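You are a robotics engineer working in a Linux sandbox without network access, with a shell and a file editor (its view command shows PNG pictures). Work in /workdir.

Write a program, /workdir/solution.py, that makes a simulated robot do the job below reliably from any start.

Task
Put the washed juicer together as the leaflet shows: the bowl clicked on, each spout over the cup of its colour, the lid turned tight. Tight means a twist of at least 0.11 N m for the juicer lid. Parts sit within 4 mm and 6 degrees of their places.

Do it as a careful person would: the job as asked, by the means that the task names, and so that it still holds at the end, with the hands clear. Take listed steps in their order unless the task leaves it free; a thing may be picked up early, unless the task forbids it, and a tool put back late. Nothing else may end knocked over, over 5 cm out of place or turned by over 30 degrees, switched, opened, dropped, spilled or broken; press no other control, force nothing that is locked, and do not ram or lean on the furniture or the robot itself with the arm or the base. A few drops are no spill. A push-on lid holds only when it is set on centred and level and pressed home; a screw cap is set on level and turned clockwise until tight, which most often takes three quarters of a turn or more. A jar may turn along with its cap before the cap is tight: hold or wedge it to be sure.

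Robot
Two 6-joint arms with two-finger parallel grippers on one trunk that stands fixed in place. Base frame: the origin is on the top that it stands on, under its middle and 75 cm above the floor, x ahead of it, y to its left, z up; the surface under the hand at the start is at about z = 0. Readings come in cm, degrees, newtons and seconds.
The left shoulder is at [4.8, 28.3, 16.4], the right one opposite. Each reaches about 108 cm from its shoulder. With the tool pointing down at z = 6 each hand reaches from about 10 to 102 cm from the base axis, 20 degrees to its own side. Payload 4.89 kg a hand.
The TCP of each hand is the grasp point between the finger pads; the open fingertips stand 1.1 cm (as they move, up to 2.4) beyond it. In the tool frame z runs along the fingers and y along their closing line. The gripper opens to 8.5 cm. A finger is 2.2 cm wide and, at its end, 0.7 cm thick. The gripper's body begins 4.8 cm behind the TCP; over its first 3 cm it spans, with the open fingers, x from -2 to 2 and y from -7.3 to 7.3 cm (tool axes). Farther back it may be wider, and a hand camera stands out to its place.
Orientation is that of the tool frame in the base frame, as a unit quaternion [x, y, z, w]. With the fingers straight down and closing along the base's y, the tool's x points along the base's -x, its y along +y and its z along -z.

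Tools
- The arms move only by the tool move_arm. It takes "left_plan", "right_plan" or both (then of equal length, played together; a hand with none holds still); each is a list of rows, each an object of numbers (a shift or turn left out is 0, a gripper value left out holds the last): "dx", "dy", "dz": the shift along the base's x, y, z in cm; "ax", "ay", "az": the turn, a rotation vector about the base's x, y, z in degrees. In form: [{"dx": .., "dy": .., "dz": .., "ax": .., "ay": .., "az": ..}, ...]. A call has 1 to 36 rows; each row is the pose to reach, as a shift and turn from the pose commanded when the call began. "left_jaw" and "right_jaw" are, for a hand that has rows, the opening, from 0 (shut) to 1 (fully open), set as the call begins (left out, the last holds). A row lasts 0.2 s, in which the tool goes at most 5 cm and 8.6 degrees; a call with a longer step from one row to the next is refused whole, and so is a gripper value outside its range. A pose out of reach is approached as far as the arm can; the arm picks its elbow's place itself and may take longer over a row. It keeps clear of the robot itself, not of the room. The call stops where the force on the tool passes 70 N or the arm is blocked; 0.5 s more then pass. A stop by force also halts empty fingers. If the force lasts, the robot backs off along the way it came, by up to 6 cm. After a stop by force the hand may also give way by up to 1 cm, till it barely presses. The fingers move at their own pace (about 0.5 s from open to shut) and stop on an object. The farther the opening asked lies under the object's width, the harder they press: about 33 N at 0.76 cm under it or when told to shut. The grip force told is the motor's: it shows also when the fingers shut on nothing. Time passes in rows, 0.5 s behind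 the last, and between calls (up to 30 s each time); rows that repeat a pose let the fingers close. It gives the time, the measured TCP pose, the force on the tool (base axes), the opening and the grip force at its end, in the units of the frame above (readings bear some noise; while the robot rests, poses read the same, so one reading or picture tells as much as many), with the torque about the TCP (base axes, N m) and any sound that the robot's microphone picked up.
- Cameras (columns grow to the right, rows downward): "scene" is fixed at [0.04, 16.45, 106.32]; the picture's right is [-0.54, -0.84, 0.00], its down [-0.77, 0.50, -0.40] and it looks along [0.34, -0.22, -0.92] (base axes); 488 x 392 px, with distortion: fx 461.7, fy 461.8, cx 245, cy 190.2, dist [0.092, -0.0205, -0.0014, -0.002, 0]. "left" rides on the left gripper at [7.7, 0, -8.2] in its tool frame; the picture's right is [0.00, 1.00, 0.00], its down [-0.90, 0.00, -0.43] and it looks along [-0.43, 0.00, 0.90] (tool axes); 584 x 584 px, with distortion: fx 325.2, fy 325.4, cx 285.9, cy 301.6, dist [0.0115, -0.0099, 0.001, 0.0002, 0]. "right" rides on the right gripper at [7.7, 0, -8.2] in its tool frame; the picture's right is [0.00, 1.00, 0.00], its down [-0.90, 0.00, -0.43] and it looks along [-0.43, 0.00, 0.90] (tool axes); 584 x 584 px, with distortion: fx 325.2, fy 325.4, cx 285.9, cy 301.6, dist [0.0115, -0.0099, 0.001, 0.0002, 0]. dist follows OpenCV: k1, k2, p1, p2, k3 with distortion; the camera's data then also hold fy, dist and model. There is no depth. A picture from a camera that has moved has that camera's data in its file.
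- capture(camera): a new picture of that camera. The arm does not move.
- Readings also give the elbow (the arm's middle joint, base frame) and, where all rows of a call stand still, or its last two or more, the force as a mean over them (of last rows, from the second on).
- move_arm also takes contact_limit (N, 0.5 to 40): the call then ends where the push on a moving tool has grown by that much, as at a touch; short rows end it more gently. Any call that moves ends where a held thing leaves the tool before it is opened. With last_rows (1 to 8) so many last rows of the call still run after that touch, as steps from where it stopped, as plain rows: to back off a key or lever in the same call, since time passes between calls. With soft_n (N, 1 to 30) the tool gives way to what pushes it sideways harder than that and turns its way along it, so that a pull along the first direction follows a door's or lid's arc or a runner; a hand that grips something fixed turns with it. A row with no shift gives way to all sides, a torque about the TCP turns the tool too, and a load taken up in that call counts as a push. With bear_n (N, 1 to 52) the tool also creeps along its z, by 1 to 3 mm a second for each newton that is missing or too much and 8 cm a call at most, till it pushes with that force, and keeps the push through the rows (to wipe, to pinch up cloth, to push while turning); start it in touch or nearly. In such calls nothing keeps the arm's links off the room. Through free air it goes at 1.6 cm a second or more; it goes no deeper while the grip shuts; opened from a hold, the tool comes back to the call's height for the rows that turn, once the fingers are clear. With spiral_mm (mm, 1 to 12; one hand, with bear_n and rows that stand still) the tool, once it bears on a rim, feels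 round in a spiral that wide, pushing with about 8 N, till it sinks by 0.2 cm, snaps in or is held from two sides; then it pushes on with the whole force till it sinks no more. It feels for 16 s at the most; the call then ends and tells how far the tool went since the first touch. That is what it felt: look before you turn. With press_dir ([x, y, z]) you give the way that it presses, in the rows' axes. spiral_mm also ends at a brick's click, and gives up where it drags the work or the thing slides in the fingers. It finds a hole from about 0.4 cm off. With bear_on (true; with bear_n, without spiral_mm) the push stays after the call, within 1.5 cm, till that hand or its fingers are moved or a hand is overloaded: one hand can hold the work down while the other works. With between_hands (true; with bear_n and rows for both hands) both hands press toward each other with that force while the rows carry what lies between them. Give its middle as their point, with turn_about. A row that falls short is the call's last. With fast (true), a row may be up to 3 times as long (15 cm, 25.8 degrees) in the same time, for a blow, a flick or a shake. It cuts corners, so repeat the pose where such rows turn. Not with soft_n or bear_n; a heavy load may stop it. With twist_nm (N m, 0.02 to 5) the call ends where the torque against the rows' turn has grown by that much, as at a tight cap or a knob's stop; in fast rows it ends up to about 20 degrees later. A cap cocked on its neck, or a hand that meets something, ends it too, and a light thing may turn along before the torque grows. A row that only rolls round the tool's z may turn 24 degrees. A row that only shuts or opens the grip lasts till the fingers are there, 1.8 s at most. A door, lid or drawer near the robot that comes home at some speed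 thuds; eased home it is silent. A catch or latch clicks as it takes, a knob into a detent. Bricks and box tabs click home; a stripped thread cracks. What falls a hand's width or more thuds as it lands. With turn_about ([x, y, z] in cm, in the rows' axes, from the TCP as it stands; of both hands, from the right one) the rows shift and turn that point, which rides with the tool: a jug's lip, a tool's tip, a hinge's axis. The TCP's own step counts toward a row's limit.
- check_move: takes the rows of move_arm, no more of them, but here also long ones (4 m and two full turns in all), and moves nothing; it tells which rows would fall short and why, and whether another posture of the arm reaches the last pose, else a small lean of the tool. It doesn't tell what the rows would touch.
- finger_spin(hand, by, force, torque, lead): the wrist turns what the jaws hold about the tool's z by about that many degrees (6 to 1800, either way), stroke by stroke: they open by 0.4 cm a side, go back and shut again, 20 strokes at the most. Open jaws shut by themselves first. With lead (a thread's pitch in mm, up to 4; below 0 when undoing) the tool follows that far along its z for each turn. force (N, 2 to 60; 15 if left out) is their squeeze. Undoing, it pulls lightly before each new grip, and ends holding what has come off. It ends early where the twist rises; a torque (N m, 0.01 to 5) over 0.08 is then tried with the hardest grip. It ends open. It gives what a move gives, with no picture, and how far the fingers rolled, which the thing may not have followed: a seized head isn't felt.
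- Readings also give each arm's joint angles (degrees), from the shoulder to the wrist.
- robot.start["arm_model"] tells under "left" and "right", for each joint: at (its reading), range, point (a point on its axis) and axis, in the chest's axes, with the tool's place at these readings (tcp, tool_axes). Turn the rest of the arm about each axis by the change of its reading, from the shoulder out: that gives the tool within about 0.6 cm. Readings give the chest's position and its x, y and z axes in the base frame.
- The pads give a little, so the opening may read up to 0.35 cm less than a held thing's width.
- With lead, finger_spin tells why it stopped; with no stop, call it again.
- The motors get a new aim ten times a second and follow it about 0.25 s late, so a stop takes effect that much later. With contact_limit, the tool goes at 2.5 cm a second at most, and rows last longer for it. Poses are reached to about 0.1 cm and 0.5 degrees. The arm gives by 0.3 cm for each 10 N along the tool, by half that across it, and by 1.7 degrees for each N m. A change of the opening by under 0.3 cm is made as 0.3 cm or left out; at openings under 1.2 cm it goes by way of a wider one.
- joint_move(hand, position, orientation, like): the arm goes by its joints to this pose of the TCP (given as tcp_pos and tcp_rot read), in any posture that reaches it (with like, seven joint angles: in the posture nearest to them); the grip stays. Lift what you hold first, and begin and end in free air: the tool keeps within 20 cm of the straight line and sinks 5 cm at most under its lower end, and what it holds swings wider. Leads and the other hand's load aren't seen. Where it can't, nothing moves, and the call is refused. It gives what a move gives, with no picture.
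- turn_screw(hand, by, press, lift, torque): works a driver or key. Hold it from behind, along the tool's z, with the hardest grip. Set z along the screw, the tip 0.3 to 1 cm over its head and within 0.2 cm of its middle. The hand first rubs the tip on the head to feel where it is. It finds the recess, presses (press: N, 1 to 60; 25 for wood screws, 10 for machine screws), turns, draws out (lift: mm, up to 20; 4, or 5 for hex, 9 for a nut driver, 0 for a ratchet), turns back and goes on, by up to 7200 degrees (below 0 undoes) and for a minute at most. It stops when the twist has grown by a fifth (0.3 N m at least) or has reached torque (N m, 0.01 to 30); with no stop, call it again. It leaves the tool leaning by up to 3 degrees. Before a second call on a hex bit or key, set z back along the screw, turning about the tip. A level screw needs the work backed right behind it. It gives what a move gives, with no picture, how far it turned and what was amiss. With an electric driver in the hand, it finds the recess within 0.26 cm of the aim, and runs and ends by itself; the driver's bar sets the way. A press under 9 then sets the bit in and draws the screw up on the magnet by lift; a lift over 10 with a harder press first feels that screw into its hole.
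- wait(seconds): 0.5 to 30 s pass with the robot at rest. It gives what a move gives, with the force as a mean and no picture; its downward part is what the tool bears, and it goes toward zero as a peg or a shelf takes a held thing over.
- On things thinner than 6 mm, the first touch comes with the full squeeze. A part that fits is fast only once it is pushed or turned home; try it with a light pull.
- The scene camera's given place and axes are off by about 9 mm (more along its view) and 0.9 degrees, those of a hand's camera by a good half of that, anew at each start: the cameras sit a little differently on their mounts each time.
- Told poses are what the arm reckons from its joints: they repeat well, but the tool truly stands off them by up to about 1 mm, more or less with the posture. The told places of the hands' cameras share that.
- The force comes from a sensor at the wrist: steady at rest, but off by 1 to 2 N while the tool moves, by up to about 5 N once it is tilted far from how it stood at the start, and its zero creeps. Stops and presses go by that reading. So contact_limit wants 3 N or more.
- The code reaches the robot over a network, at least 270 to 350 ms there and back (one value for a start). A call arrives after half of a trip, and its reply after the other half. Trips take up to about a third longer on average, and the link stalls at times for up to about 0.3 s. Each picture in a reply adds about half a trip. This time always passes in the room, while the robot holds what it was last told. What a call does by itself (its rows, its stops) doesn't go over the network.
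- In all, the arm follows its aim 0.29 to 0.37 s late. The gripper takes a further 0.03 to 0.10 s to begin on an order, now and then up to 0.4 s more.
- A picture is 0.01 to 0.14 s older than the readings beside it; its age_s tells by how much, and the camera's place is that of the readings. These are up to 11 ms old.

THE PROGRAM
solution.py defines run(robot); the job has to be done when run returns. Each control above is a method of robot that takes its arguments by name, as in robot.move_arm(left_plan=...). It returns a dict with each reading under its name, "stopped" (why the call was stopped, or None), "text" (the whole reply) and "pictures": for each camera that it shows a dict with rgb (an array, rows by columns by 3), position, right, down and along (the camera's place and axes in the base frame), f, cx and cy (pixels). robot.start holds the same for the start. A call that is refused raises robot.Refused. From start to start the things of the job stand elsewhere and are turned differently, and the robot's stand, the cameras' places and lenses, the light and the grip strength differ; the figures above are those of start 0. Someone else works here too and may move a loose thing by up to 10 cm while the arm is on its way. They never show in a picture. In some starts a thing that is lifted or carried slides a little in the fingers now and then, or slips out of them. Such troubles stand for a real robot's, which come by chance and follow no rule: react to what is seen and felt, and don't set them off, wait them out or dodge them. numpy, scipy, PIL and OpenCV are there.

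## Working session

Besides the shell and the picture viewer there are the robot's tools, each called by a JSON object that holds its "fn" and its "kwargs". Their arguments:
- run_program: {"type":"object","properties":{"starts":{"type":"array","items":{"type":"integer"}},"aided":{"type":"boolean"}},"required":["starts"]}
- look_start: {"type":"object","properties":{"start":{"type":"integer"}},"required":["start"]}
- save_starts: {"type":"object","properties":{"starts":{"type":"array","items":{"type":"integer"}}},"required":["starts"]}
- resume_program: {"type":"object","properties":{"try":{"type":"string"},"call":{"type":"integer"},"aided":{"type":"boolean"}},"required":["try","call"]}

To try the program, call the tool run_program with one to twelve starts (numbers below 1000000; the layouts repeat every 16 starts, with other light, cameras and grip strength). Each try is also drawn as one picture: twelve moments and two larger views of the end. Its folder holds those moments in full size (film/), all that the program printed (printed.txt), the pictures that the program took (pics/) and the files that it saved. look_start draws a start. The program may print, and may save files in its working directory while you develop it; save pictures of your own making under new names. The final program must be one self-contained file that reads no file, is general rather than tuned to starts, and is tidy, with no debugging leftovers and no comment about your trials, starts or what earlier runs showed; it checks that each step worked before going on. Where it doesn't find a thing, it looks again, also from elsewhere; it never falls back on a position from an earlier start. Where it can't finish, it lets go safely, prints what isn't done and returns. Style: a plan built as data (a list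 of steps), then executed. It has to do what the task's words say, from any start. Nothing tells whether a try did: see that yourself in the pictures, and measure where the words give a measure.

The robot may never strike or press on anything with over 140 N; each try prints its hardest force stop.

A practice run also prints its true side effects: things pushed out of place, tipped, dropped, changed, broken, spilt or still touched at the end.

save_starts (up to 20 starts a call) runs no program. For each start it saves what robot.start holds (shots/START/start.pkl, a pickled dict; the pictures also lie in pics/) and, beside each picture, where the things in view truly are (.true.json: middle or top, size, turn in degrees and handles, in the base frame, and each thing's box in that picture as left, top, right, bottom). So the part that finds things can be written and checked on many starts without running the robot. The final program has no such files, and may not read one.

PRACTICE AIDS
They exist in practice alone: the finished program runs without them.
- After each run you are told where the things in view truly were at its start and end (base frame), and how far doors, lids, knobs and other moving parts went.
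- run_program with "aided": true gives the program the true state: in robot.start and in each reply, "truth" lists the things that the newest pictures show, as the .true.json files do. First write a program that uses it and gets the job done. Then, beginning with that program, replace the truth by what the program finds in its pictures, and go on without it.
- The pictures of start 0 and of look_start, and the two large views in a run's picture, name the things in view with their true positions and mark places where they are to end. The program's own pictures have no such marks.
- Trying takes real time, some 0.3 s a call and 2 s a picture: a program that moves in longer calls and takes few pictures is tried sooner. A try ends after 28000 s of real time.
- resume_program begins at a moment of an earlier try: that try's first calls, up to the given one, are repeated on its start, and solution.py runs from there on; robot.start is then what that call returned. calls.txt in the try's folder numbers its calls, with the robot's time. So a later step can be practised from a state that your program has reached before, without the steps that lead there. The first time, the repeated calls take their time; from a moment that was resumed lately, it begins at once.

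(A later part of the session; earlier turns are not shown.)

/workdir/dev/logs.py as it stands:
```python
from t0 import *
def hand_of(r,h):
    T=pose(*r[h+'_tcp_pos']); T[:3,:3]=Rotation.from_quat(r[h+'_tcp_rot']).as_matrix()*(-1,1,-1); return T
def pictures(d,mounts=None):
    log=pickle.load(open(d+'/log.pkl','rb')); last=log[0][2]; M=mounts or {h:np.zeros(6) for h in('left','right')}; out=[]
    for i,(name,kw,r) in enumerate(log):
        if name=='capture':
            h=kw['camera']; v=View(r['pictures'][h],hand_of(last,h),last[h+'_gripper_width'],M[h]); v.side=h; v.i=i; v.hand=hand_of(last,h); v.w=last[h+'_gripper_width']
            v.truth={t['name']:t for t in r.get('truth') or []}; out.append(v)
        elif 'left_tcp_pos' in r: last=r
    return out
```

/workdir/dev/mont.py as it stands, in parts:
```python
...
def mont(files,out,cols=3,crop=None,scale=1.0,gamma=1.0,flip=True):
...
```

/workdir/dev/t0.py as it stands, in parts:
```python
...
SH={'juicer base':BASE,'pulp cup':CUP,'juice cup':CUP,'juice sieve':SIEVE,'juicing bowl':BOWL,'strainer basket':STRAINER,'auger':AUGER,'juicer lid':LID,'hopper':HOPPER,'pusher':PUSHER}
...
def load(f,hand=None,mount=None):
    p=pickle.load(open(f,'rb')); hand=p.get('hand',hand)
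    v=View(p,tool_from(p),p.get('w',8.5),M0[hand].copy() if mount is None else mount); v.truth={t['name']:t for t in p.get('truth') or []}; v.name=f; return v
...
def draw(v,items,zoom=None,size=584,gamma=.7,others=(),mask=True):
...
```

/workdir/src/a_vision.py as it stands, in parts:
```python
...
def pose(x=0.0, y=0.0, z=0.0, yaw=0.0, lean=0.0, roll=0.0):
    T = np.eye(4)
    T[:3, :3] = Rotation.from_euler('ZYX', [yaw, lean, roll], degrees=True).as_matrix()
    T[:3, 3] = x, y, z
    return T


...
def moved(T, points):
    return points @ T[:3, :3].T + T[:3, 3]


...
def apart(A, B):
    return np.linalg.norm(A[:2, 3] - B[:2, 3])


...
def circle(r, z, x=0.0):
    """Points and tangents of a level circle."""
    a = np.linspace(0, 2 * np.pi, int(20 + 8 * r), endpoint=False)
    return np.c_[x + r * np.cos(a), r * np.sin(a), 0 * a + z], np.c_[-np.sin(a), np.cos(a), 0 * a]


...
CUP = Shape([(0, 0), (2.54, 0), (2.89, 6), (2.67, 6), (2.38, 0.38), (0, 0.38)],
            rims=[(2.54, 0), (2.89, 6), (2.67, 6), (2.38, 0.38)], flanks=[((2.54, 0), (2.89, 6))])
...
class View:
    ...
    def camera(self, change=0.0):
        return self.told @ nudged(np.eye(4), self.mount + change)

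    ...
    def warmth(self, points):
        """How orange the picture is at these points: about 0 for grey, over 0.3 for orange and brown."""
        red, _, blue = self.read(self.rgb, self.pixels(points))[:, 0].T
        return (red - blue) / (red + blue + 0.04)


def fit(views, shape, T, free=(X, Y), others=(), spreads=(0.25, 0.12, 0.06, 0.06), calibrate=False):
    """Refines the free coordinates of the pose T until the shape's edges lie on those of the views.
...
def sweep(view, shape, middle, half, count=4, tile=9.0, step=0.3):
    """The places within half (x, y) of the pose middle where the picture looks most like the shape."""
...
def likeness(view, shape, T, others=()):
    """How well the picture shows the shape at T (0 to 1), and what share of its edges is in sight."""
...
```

View /workdir/pics/a.png

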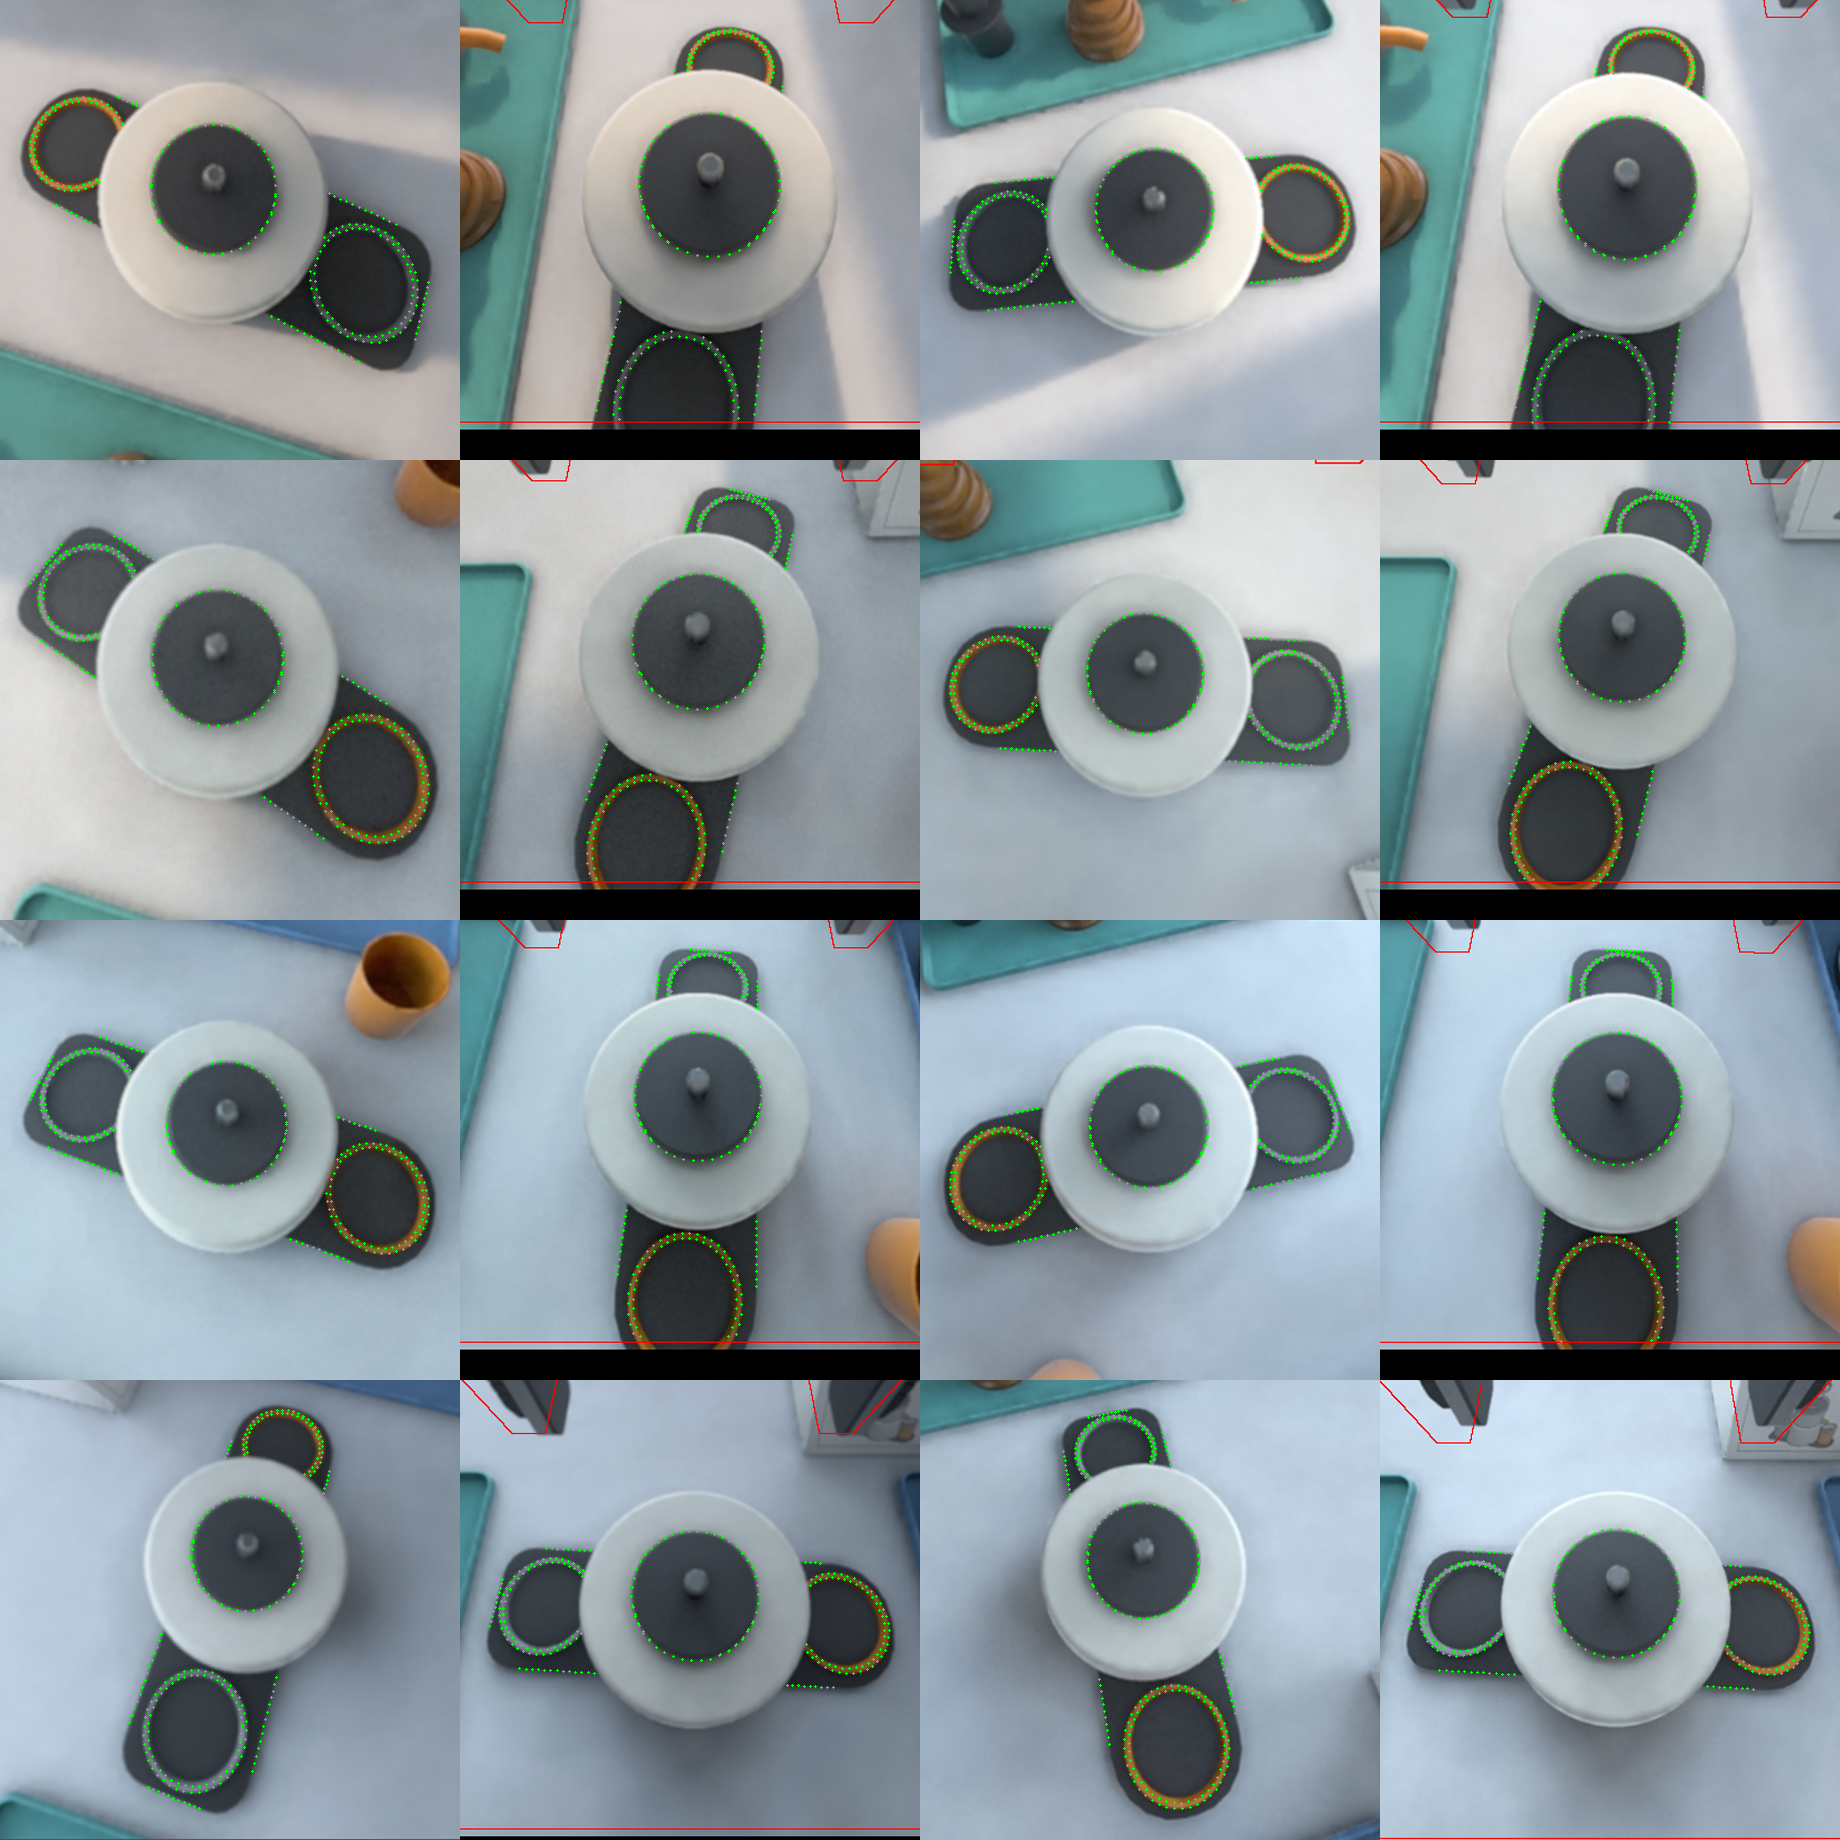

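```bash
cd /workdir; cat > dev/t7.py <<'EOF'
from logs import *
MM=pickle.load(open('/workdir/dev/mounts9.pkl','rb'))
ims=[]
for d in sorted(glob.glob('/workdir/runs/009_*')):
    V=pictures(d,{h:MM[d,h] for h in('left','right')}); truth={}
    for v in V: truth.update(v.truth)
    for h in('left','right'):
        vs=[x for x in V if x.side==h][5:9]; print(d[-8:],h); t0=time.time(); items=[]
        for n,S in SH.items():
            if n in('juicer base','juice cup'): continue
            C=[]
            for v in vs[1:3]:
                for T in sweep(v,S,pose(*v.camera()[:2,3]+(9,0),.4),(27,27),count=4):
                    if all(apart(T,o)>1 for o in C): C.append(T)
            R=[]
            for T in C:
                T,q=fit(vs,S,T,(X,Y,Z),spreads=(.15,.08,.06)); L=np.array([likeness(v,S,T) for v in vs]); sc=(L[:,0]*L[:,1]).sum()/max(L[:,1].sum(),1.5)
                near=min(truth.values(),key=lambda u:np.linalg.norm(T[:2,3]-u['centre'][:2])); dd=T[:2,3]-near['centre'][:2]
                nm=near['name'] if np.linalg.norm(dd)<3 else 'x'
                v=vs[L[:,1].argmax()]; P=moved(T,np.vstack([circle(r*.95,z)[0] for r,z in S.section if z==S.height and r>0])); w=np.median(v.warmth(P))
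                R.append((round(sc,2),round(q,2),nm,round(T[2,3],2),round(w,2),dd.round(2).tolist() if nm!='x' else T[:2,3].round().tolist(),round(L[:,1].sum(),1)))
                if nm==n or(S is CUP and 'cup' in nm): items.append((S,T))
            R.sort(reverse=True)
            tr=[r for r in R if r[2]==n or(S is CUP and 'cup' in r[2])]; fa=[r for r in R if r not in tr]
            f=lambda r:' '.join(str(x) for x in r)
            print(f'  {n:16s}',' ; '.join(map(f,tr)),' || ',f(fa[0]) if fa else '')
        print('   time',round(time.time()-t0,1))
        ims.append(draw(vs[1],items,size=460))
mont(ims,'/workdir/pics/a.png',cols=4)
EOF
cd dev; python t7.py
```

```text
_start10 left
  pulp cup           ||  0.56 0.33 auger -1.19 0.17 [-0.34, 0.56] 4.0
  juice sieve        ||  0.7 0.36 x -0.1 -0.05 [22.0, 16.0] 3.9
  juicing bowl     0.77 0.48 juicing bowl 0.41 -0.05 [0.03, -0.06] 4.0  ||  0.39 0.14 hopper 0.4 -0.01 [-0.57, 0.31] 3.8
  strainer basket    ||  0.55 0.23 x 0.43 0.1 [61.0, 39.0] 3.5
  auger            0.62 0.55 auger 0.36 0.51 [0.07, -0.07] 4.0  ||  0.38 0.21 pusher 0.45 -0.06 [-0.44, 0.06] 4.0
  juicer lid         ||  0.44 0.19 juicer base 0.23 -0.04 [-0.04, 0.15] 3.7
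  hopper           0.89 0.71 hopper 0.45 0.05 [0.06, -0.07] 4.0  ||  0.56 0.28 juicing bowl -0.15 -0.06 [0.04, -0.03] 4.0
  pusher           0.84 0.63 pusher 0.4 -0.05 [0.05, -0.06] 4.0  ||  0.52 0.36 auger 0.05 0.49 [-0.35, 0.14] 4.0
   time 2.2
_start10 right
  pulp cup         0.9 0.63 juice cup 0.36 0.57 [0.11, -0.03] 3.5 ; 0.79 0.54 pulp cup 0.37 -0.1 [0.04, -0.1] 3.7  ||  0.57 0.28 juice sieve -0.22 -0.34 [-0.77, -0.89] 3.4
  juice sieve      0.89 0.71 juice sieve 0.37 -0.11 [0.04, -0.11] 3.8  ||  0.56 0.38 x 0.82 -0.02 [56.0, -36.0] 3.8
  juicing bowl       ||  0.41 0.18 strainer basket -0.16 -0.24 [-0.89, 0.41] 3.1
  strainer basket  0.87 0.71 strainer basket 0.41 -0.16 [0.04, -0.04] 3.1  ||  0.36 0.19 x 0.17 -0.37 [41.0, -19.0] 4.0
  auger              ||  0.26 0.32 x -0.39 -0.06 [54.0, -41.0] 2.5
  juicer lid       0.78 0.61 juicer lid 0.42 -0.17 [0.09, -0.08] 4.0  ||  0.34 0.18 strainer basket -0.36 -0.34 [0.31, -1.08] 3.3
  hopper             ||  0.43 0.18 juice sieve 0.04 -0.37 [0.73, -0.75] 3.6
  pusher             ||  0.39 0.34 x 0.1 -0.05 [54.0, -36.0] 3.4
   time 2.1
_start22 left
  pulp cup         0.5 0.51 juice cup 0.08 0.48 [-0.01, 0.19] 0.9  ||  0.55 0.22 juicer base 1.97 -0.07 [0.4, -0.17] 3.8
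  juice sieve        ||  0.72 0.34 x -0.15 0.43 [29.0, 16.0] 4.0
  juicing bowl     0.74 0.45 juicing bowl 0.37 -0.06 [0.04, 0.1] 4.0  ||  0.37 0.14 hopper 1.03 -0.34 [-0.13, -0.09] 3.2
  strainer basket    ||  0.47 0.19 x -0.4 0.2 [57.0, 44.0] 3.2
  auger            0.63 0.45 auger 0.43 0.39 [0.05, 0.13] 4.0  ||  0.28 0.17 pusher -0.24 -0.07 [-0.58, 0.1] 2.9
  juicer lid         ||  0.4 0.15 juicer base 1.29 -0.07 [-0.05, -0.56] 3.8
  hopper           0.9 0.69 hopper 0.38 -0.01 [0.06, 0.14] 3.4  ||  0.54 0.22 x 0.3 0.42 [60.0, 44.0] 3.0
  pusher           0.7 0.53 pusher 0.43 -0.08 [0.03, 0.14] 2.9  ||  0.47 0.28 auger 0.42 0.4 [0.2, -0.34] 4.0
   time 2.0
_start22 right
  pulp cup         0.89 0.63 juice cup -0.05 0.61 [0.07, 0.1] 2.1 ; 0.78 0.61 pulp cup 0.28 -0.1 [0.04, 0.08] 3.6  ||  0.67 0.33 juice sieve 0.06 -0.35 [-0.47, -0.75] 3.2
  juice sieve      0.89 0.75 juice sieve 0.3 -0.1 [0.04, 0.08] 3.6  ||  0.54 0.38 x 0.82 -0.07 [51.0, -35.0] 3.5
  juicing bowl       ||  0.35 0.17 strainer basket 0.01 -0.16 [-0.59, -0.24] 2.9
  strainer basket  0.77 0.65 strainer basket 0.31 -0.15 [0.04, 0.09] 2.9  ||  0.41 0.23 x 0.42 -0.37 [37.0, -18.0] 4.0
  auger              ||  0.33 0.22 juice sieve 0.02 -0.1 [-1.22, 0.25] 3.2
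  juicer lid       0.82 0.64 juicer lid 0.38 -0.12 [0.05, 0.08] 4.0  ||  0.33 0.28 pulp cup 0.22 -0.1 [0.08, 0.08] 3.6
  hopper             ||  0.43 0.21 juice sieve 0.61 -0.37 [0.79, -0.32] 3.4
  pusher             ||  0.38 0.26 juicer lid 0.55 -0.2 [0.53, -0.06] 4.0
   time 2.0
9_start5 left
  pulp cup         0.68 0.59 juice cup -0.06 0.39 [0.23, 0.05] 1.3  ||  0.64 0.28 x 0.61 0.21 [19.0, 11.0] 2.4
  juice sieve        ||  0.74 0.36 x -0.02 0.39 [18.0, 10.0] 2.5
  juicing bowl     0.81 0.54 juicing bowl 0.32 -0.17 [0.22, 0.14] 4.0  ||  0.44 0.15 juicer base 0.14 -0.11 [0.88, -2.57] 2.3
  strainer basket    ||  0.57 0.21 square bowl -0.33 0.02 [-1.44, 0.15] 3.0
  auger            0.69 0.56 auger 0.32 0.38 [0.2, 0.02] 4.0  ||  0.31 0.19 pusher 0.74 -0.14 [0.46, 0.47] 4.0
  juicer lid         ||  0.48 0.21 juicer base 0.1 -0.15 [0.09, 0.21] 2.8
  hopper           0.91 0.73 hopper 0.35 -0.06 [0.2, 0.05] 4.0  ||  0.59 0.24 square bowl 0.11 0.32 [1.19, 0.22] 3.1
  pusher           0.75 0.59 pusher 0.28 -0.13 [0.16, 0.04] 3.9  ||  0.51 0.35 auger 0.27 0.27 [0.47, -0.44] 4.0
   time 2.1
9_start5 right
  pulp cup         0.92 0.69 juice cup -0.07 0.54 [0.18, 0.04] 2.0 ; 0.78 0.58 pulp cup 0.35 -0.12 [0.1, -0.03] 4.0  ||  0.51 0.3 juice sieve -0.22 -0.39 [-0.27, -0.85] 3.9
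  juice sieve      0.9 0.78 juice sieve 0.34 -0.15 [0.12, -0.01] 4.0  ||  0.77 0.44 x -0.24 -0.16 [37.0, 8.0] 2.0
  juicing bowl       ||  0.34 0.19 strainer basket 0.17 -0.19 [-0.42, -0.44] 3.4
  strainer basket  0.77 0.6 strainer basket 0.34 -0.2 [0.13, -0.0] 3.5  ||  0.39 0.24 juicer lid 0.53 -0.33 [-1.88, -1.21] 4.0
  auger              ||  0.28 0.22 juice sieve 0.05 -0.42 [-1.09, 0.05] 4.0
  juicer lid       0.83 0.68 juicer lid 0.41 -0.18 [0.13, -0.02] 4.0  ||  0.36 0.15 juicer base -0.51 -0.14 [0.1, -1.04] 1.7
  hopper             ||  0.34 0.18 strainer basket 0.24 -0.35 [0.41, 0.8] 3.8
  pusher             ||  0.39 0.29 juicer lid 0.71 -0.22 [0.37, 0.31] 4.0
   time 2.2
9_start8 left
  pulp cup           ||  0.49 0.24 hopper 0.91 -0.06 [0.37, -0.01] 3.7
  juice sieve        ||  0.75 0.31 x 0.2 -0.13 [40.0, 4.0] 2.9
  juicing bowl     0.73 0.43 juicing bowl 0.39 -0.16 [-0.04, -0.1] 3.9  ||  0.4 0.15 hopper 0.92 -0.12 [-0.47, 0.28] 3.6
  strainer basket    ||  0.41 0.18 x 0.2 -0.02 [60.0, 28.0] 3.4
  auger            0.59 0.46 auger 0.36 0.4 [-0.03, -0.12] 4.0  ||  0.36 0.19 pusher 0.72 -0.14 [-0.32, -0.45] 2.8
  juicer lid         ||  0.46 0.16 juicer base 0.9 -0.14 [0.66, -0.53] 1.8
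  hopper           0.93 0.58 hopper 0.41 -0.06 [-0.04, -0.11] 3.8  ||  0.58 0.22 x 0.59 0.23 [63.0, 28.0] 3.3
  pusher           0.75 0.46 pusher 0.41 -0.14 [-0.04, -0.1] 3.1  ||  0.36 0.2 hopper -0.06 -0.07 [-0.3, 0.73] 3.7
   time 2.1
9_start8 right
  pulp cup         0.92 0.75 juice cup 0.37 0.57 [-0.02, -0.08] 4.0 ; 0.79 0.57 pulp cup 0.34 -0.11 [-0.05, -0.09] 4.0  ||  0.51 0.3 juice sieve -0.53 -0.38 [-0.87, 0.04] 3.9
  juice sieve      0.89 0.78 juice sieve 0.35 -0.11 [-0.04, -0.1] 4.0  ||  0.78 0.41 x -0.23 0.37 [39.0, -16.0] 4.0
  juicing bowl       ||  0.36 0.18 strainer basket 0.84 -0.36 [0.02, 1.09] 3.4
  strainer basket  0.83 0.68 strainer basket 0.36 -0.15 [-0.04, -0.08] 3.4  ||  0.41 0.22 juicer lid 0.25 -0.36 [-2.11, -1.06] 4.0
  auger              ||  0.27 0.24 juice cup 0.77 0.69 [0.27, 1.01] 4.0
  juicer lid       0.82 0.67 juicer lid 0.41 -0.14 [-0.04, -0.09] 4.0  ||  0.45 0.18 juicer base 0.9 -0.13 [0.35, -0.14] 3.3
  hopper             ||  0.54 0.23 x -0.15 -0.12 [38.0, -15.0] 4.0
  pusher             ||  0.39 0.29 juicer lid 0.23 -0.24 [0.46, 0.09] 4.0
   time 2.2
```

View /workdir/pics/a.png

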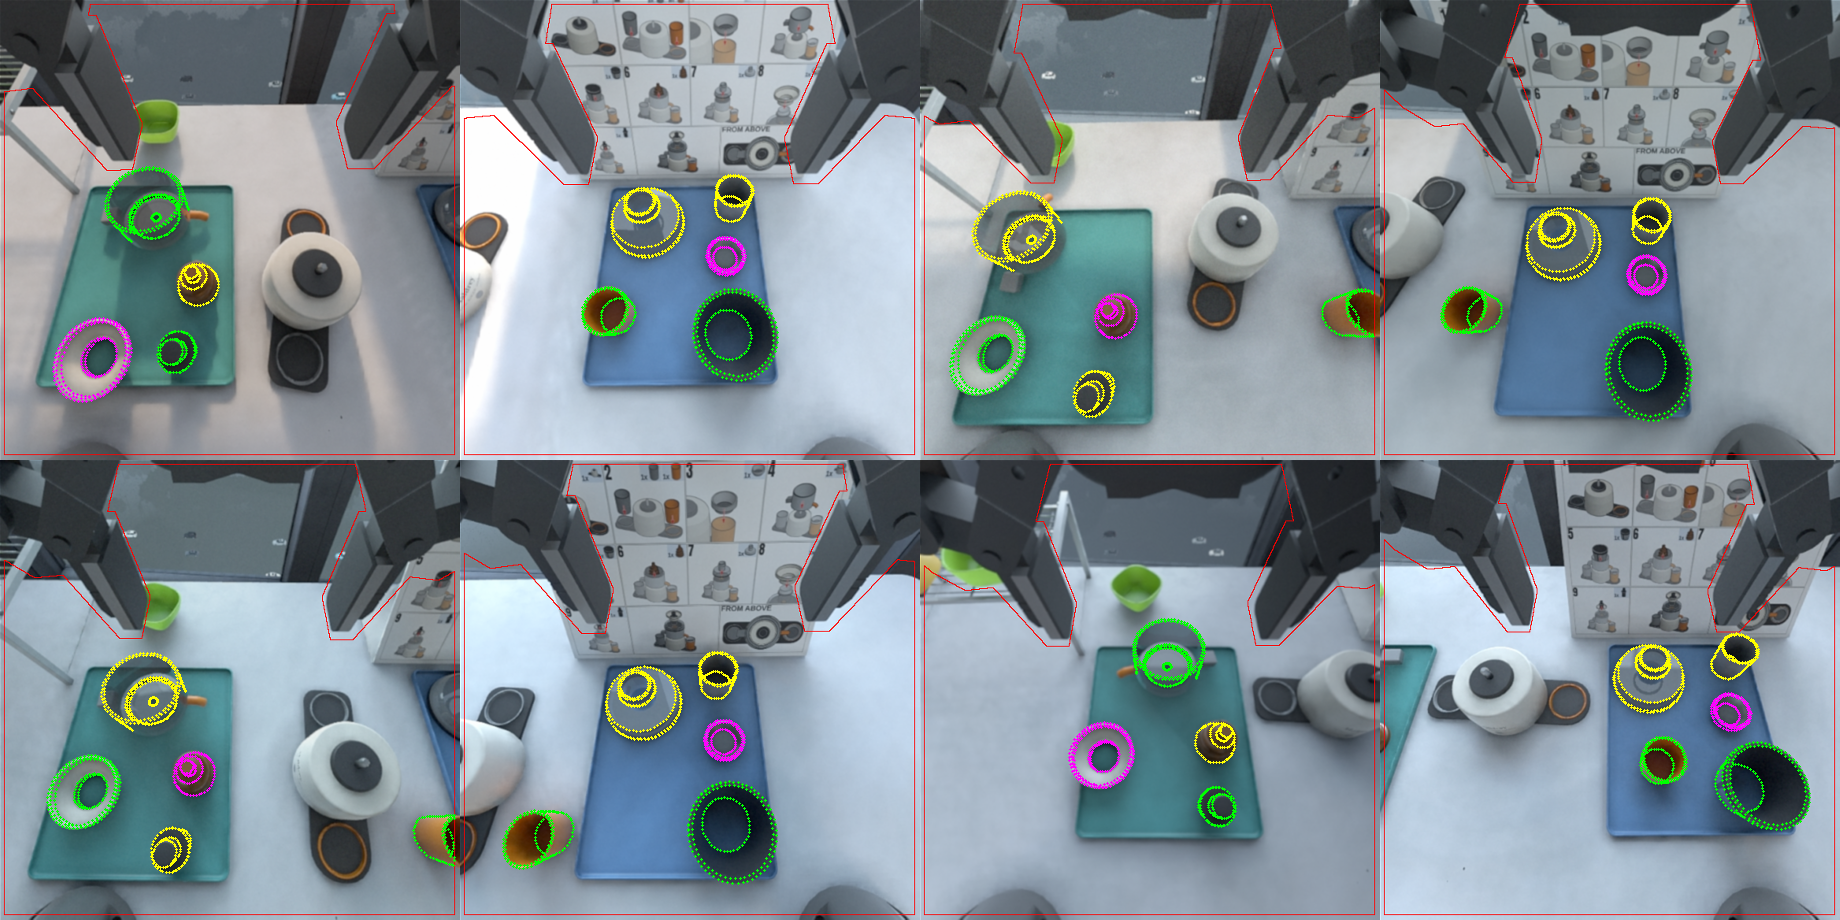

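```bash
cd /workdir; grep -n "turn\|wait\|bear\| in " runs/008_start0/printed.txt | cut -c1-330 | head -40; grep -h "" runs/009_start8/trace.txt | head -5
```

```text
2:106.7 in l p=[29.4, -0.46, 15.45] yaw=49.1 t=0.1 F=[0.3, -0.2, -0.7] T=[0.13, 0.07, 0.01] w=0.47 g=30.5 stopped in row 17 (left hand): the force on the tool changed by as much as was asked; the commanded pose now lies on the row's line, as far along as the tool got
7:113.1 bear l p=[33.57, -4.07, 11.81] yaw=49.1 t=0.1 F=[-4.1, 4.6, 21.3] T=[0.06, 0.05, 0.03] w=2.2 g=0.2 heard: snap
8:115.6 bear l p=[33.57, -4.08, 11.81] yaw=49.1 t=0.1 F=[-6.4, 7.4, 33.6] T=[0.1, 0.11, 0.0] w=2.23 g=0.5
9:dict_keys(['stopped', 'text', 'clock', 'left_tcp_pos', 'left_tcp_rot', 'left_force', 'left_mean force', 'left_torque', 'left_gripper_width', 'left_grip_force', 'left_joint angles', 'left_elbow', 'right_tcp_pos', 'right_tcp_rot', 'right_force', 'right_mean force', 'right_torque', 'right_gripper_width', 'right_grip_force', 'righ
15:CHK [ 24.2 -43.5   8.5   0. ] 0.4 {'stopped': None, 'right hand would fall short': "row 2 (row 2: the arm would meet the robot's body; short by 11.5 cm and 0.0 degrees; no clear posture reaches the last pose from here; it does with the tool turned by [-11.0, 11.0, 0.0] degrees about the base axes)"}
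16:CHK [ 24.2 -34.1   8.5   0. ] 0.5 {'stopped': None, 'right hand would fall short': "row 2 (row 2: the arm would meet the robot's body; short by 5.2 cm and 0.0 degrees; no clear posture reaches the last pose from here; it does with the tool turned by [-15.0, 0.0, 0.0] degrees about the base axes)"}
17:CHK [ 24.2 -38.8   8.5   0. ] 0.5 {'stopped': None, 'right hand would fall short': "row 2 (row 2: the arm would meet the robot's body; short by 4.7 cm and 0.0 degrees; no clear posture reaches the last pose from here; it does with the tool turned by [-11.0, 11.0, 0.0] degrees about the base axes)"}
18:CHK [ 28.9 -38.8   8.5  90. ] 0.5 {'stopped': None, 'every row is in reach': ''}
19:CHK [ 19.5 -38.8   8.5  90. ] 0.8 {'stopped': None, 'right hand would fall short': "row 1, 2 (row 1: the arm would meet the robot's body; short by 4.8 cm and 27.0 degrees; no clear posture reaches the last pose from here; it does with the tool turned by [-21.0, 21.0, 0.0] degrees about the base axes)"}
20:CHK [ 28.9 -38.8   8.5 -90. ] 0.5 {'stopped': None, 'every row is in reach': ''}
21:CHK [ 24.2 -38.8   8.5 150. ] 0.4 {'stopped': None, 'right hand would fall short': 'row 1, 2 (row 1: joint 6 at its end (1 is at the shoulder); short by 0.8 cm and 8.0 degrees; no clear posture reaches the last pose from here; it does with the tool turned by [-14.0, -4.0, 0.0] degrees about the base axes)'}
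22:CHK [  24.2  -38.8    8.5 -120. ] 0.5 {'stopped': None, 'right hand would fall short': "row 1, 2 (row 1: the arm would meet the robot's body; short by 0.8 cm and 7.0 degrees; no clear posture reaches the last pose from here; it does with the tool turned by [-13.0, 7.0, 0.0] degrees about the base axes)"}
23:CHK [ 24.2 -38.8   8.5 170. ] 0.6 {'stopped': None, 'right hand would fall short': 'row 1, 2 (row 1: joint 6 at its end (1 is at the shoulder); short by 2.0 cm and 24.0 degrees; no clear posture reaches the last pose from here; it does with the tool turned by [-15.0, 3.0, 0.0] degrees about the base axes)'}
24:right hand would fall short: row 1, 2 (row 1: joint 6 at its end (1 is at the shoulder); short by 2.0 cm and 24.0 degrees; no clear posture reaches the last pose from here; it does with the tool turned by [-15.0, 3.0, 0.0] degrees about the base axes)
30:133.5 go r p=[25.06, -39.16, 16.69] yaw=56.9 t=5.8 F=[2.5, -2.8, 3.7] T=[0.2, 0.18, 0.04] w=8.56 g=0.1 stops so far: 1, the hardest at 84 N stopped in row 2 (right hand): the force on the tool passed its limit at 84 N (the readings are from after the stop); the commanded pose is now the measured one
41:152.5 in r p=[33.39, 0.6, 17.76] yaw=-0.1 t=0.7 F=[-0.3, -0.9, 0.7] T=[0.01, -0.04, 0.02] w=0.0 g=26.0 stops so far: 1, the hardest at 84 N stopped in row 15 (right hand): the force on the tool changed by as much as was asked; the commanded pose now lies on the row's line, as far along as the tool got
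58:179.8 in l p=[33.48, -4.04, 17.44] yaw=0.1 t=0.3 F=[0.0, 0.1, 0.9] T=[-0.01, -0.03, 0.0] w=1.8 g=32.8 stops so far: 1, the hardest at 84 N stopped in row 20 (left hand): the force on the tool changed by as much as was asked; the commanded pose now lies on the row's line, as far along as the tool got
73:207.0 in r p=[33.38, -3.95, 23.35] yaw=129.9 t=0.2 F=[-0.2, 4.9, -2.2] T=[-0.13, 0.11, -0.01] w=4.5 g=32.2 stops so far: 1, the hardest at 84 N stopped in row 17 (right hand): the force on the tool changed by as much as was asked; the commanded pose now lies on the row's line, as far along as the tool got
77:210.8 turn-60 tw0.06 b6 r p=[33.43, -3.97, 23.26] yaw=70.0 t=0.4 F=[0.2, 1.8, 3.3] T=[0.08, -0.13, 0.04] w=4.5 g=32.2 stops so far: 1, the hardest at 84 N
81:214.3 turn-60 tw0.06 b6 r p=[33.45, -4.01, 23.17] yaw=10.0 t=0.4 F=[0.6, 3.3, 4.8] T=[-0.29, -0.18, 0.04] w=4.5 g=33.1 stops so far: 1, the hardest at 84 N
85:217.3 turn-60 tw0.06 b6 r p=[33.44, -4.03, 23.09] yaw=-31.5 t=0.2 F=[0.8, -0.1, 0.0] T=[0.01, 0.12, -0.08] w=4.5 g=32.6 stops so far: 1, the hardest at 84 N stopped in row 9 (right hand): the torque grew by the amount asked; the commanded pose is now the measured one
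89:219.1 wait r p=[33.44, -4.03, 23.09] yaw=-31.3 t=0.2 F=[0.7, -0.1, -0.1] T=[0.01, 0.09, -0.08] w=4.5 g=32.2 stops so far: 1, the hardest at 84 N
90:221.2 turn-6 tw0.5 b12 r p=[33.44, -4.03, 23.08] yaw=-36.8 t=0.2 F=[-2.0, -2.0, 12.2] T=[-0.06, 0.11, 0.16] w=4.5 g=32.9 stops so far: 1, the hardest at 84 N
94:223.8 turn-6 tw0.5 b12 r p=[33.44, -4.02, 23.07] yaw=-42.6 t=0.4 F=[-1.4, -0.9, 9.9] T=[-0.17, 0.14, 0.24] w=4.5 g=32.6 stops so far: 1, the hardest at 84 N
98:226.4 turn-6 tw0.5 b12 r p=[33.43, -4.02, 23.06] yaw=-48.7 t=0.3 F=[-1.5, -1.4, 9.5] T=[-0.11, 0.12, 0.23] w=4.5 g=32.4 stops so far: 1, the hardest at 84 N
102:229.4 turn-6 tw0.5 b12 r p=[33.45, -4.05, 23.03] yaw=-54.0 t=0.5 F=[-0.9, -2.7, 11.3] T=[-0.07, 0.18, 0.55] w=4.5 g=32.4 stops so far: 1, the hardest at 84 N
106:232.0 turn-6 tw0.5 b12 r p=[33.51, -4.2, 23.06] yaw=-60.3 t=0.4 F=[0.6, -9.0, 12.8] T=[-0.25, 0.18, 0.47] w=4.43 g=31.4 stops so far: 1, the hardest at 84 N
110:235.8 turn8 tw0.5 b12 r p=[33.54, -4.17, 23.07] yaw=-53.6 t=0.5 F=[0.1, -7.9, 12.9] T=[-0.18, -0.15, -0.21] w=4.43 g=30.9 stops so far: 1, the hardest at 84 N
114:238.8 turn8 tw0.5 b12 r p=[33.56, -4.15, 23.08] yaw=-45.3 t=0.5 F=[2.3, -4.3, 11.2] T=[-0.28, -0.12, -0.13] w=4.43 g=30.5 stops so far: 1, the hardest at 84 N
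118:243.1 turn-30 tw0.2 b12 r p=[33.53, -4.18, 23.07] yaw=-53.6 t=0.4 F=[0.0, -0.1, 0.0] T=[-0.06, 0.05, -0.17] w=4.43 g=30.5 stops so far: 1, the hardest at 84 N stopped in row 7 (right hand): the torque grew by the amount asked; the commanded pose is now the measured one
133:261.6 depth l p=[30.35, 36.42, 4.58] yaw=0.1 t=0.3 F=[1.0, 0.2, 1.3] T=[-0.07, 0.13, 0.0] w=1.24 g=0.3 stops so far: 1, the hardest at 84 N stopped in row 21 (left hand): the force on the tool changed by as much as was asked; the commanded pose now lies on the row's line, as far along as the tool got
1 t=2.2 l p=[31.99, 43.99, 36.01] yaw=0.0 F=[0.0, 0.2, -0.6] T=[-0.01, -0.02, 0.0] w=8.53 {'left_jaw': 1.0} 
2 t=5.2 r p=[32.01, -43.97, 35.99] yaw=-0.0 F=[0.2, 0.3, 0.1] T=[-0.03, 0.04, -0.01] w=8.53 {'right_jaw': 1.0} 
3 t=8.0 l p=[34.98, 8.99, 32.96] yaw=-0.0 F=[-0.4, 0.6, 0.1] T=[-0.09, -0.05, 0.02] w=8.53 {} 
4 capture 
5 t=11.2 l p=[42.5, -18.18, 32.0] yaw=-0.0 F=[0.7, 0.7, 0.2] T=[-0.12, 0.11, -0.01] w=8.53 {} 
```

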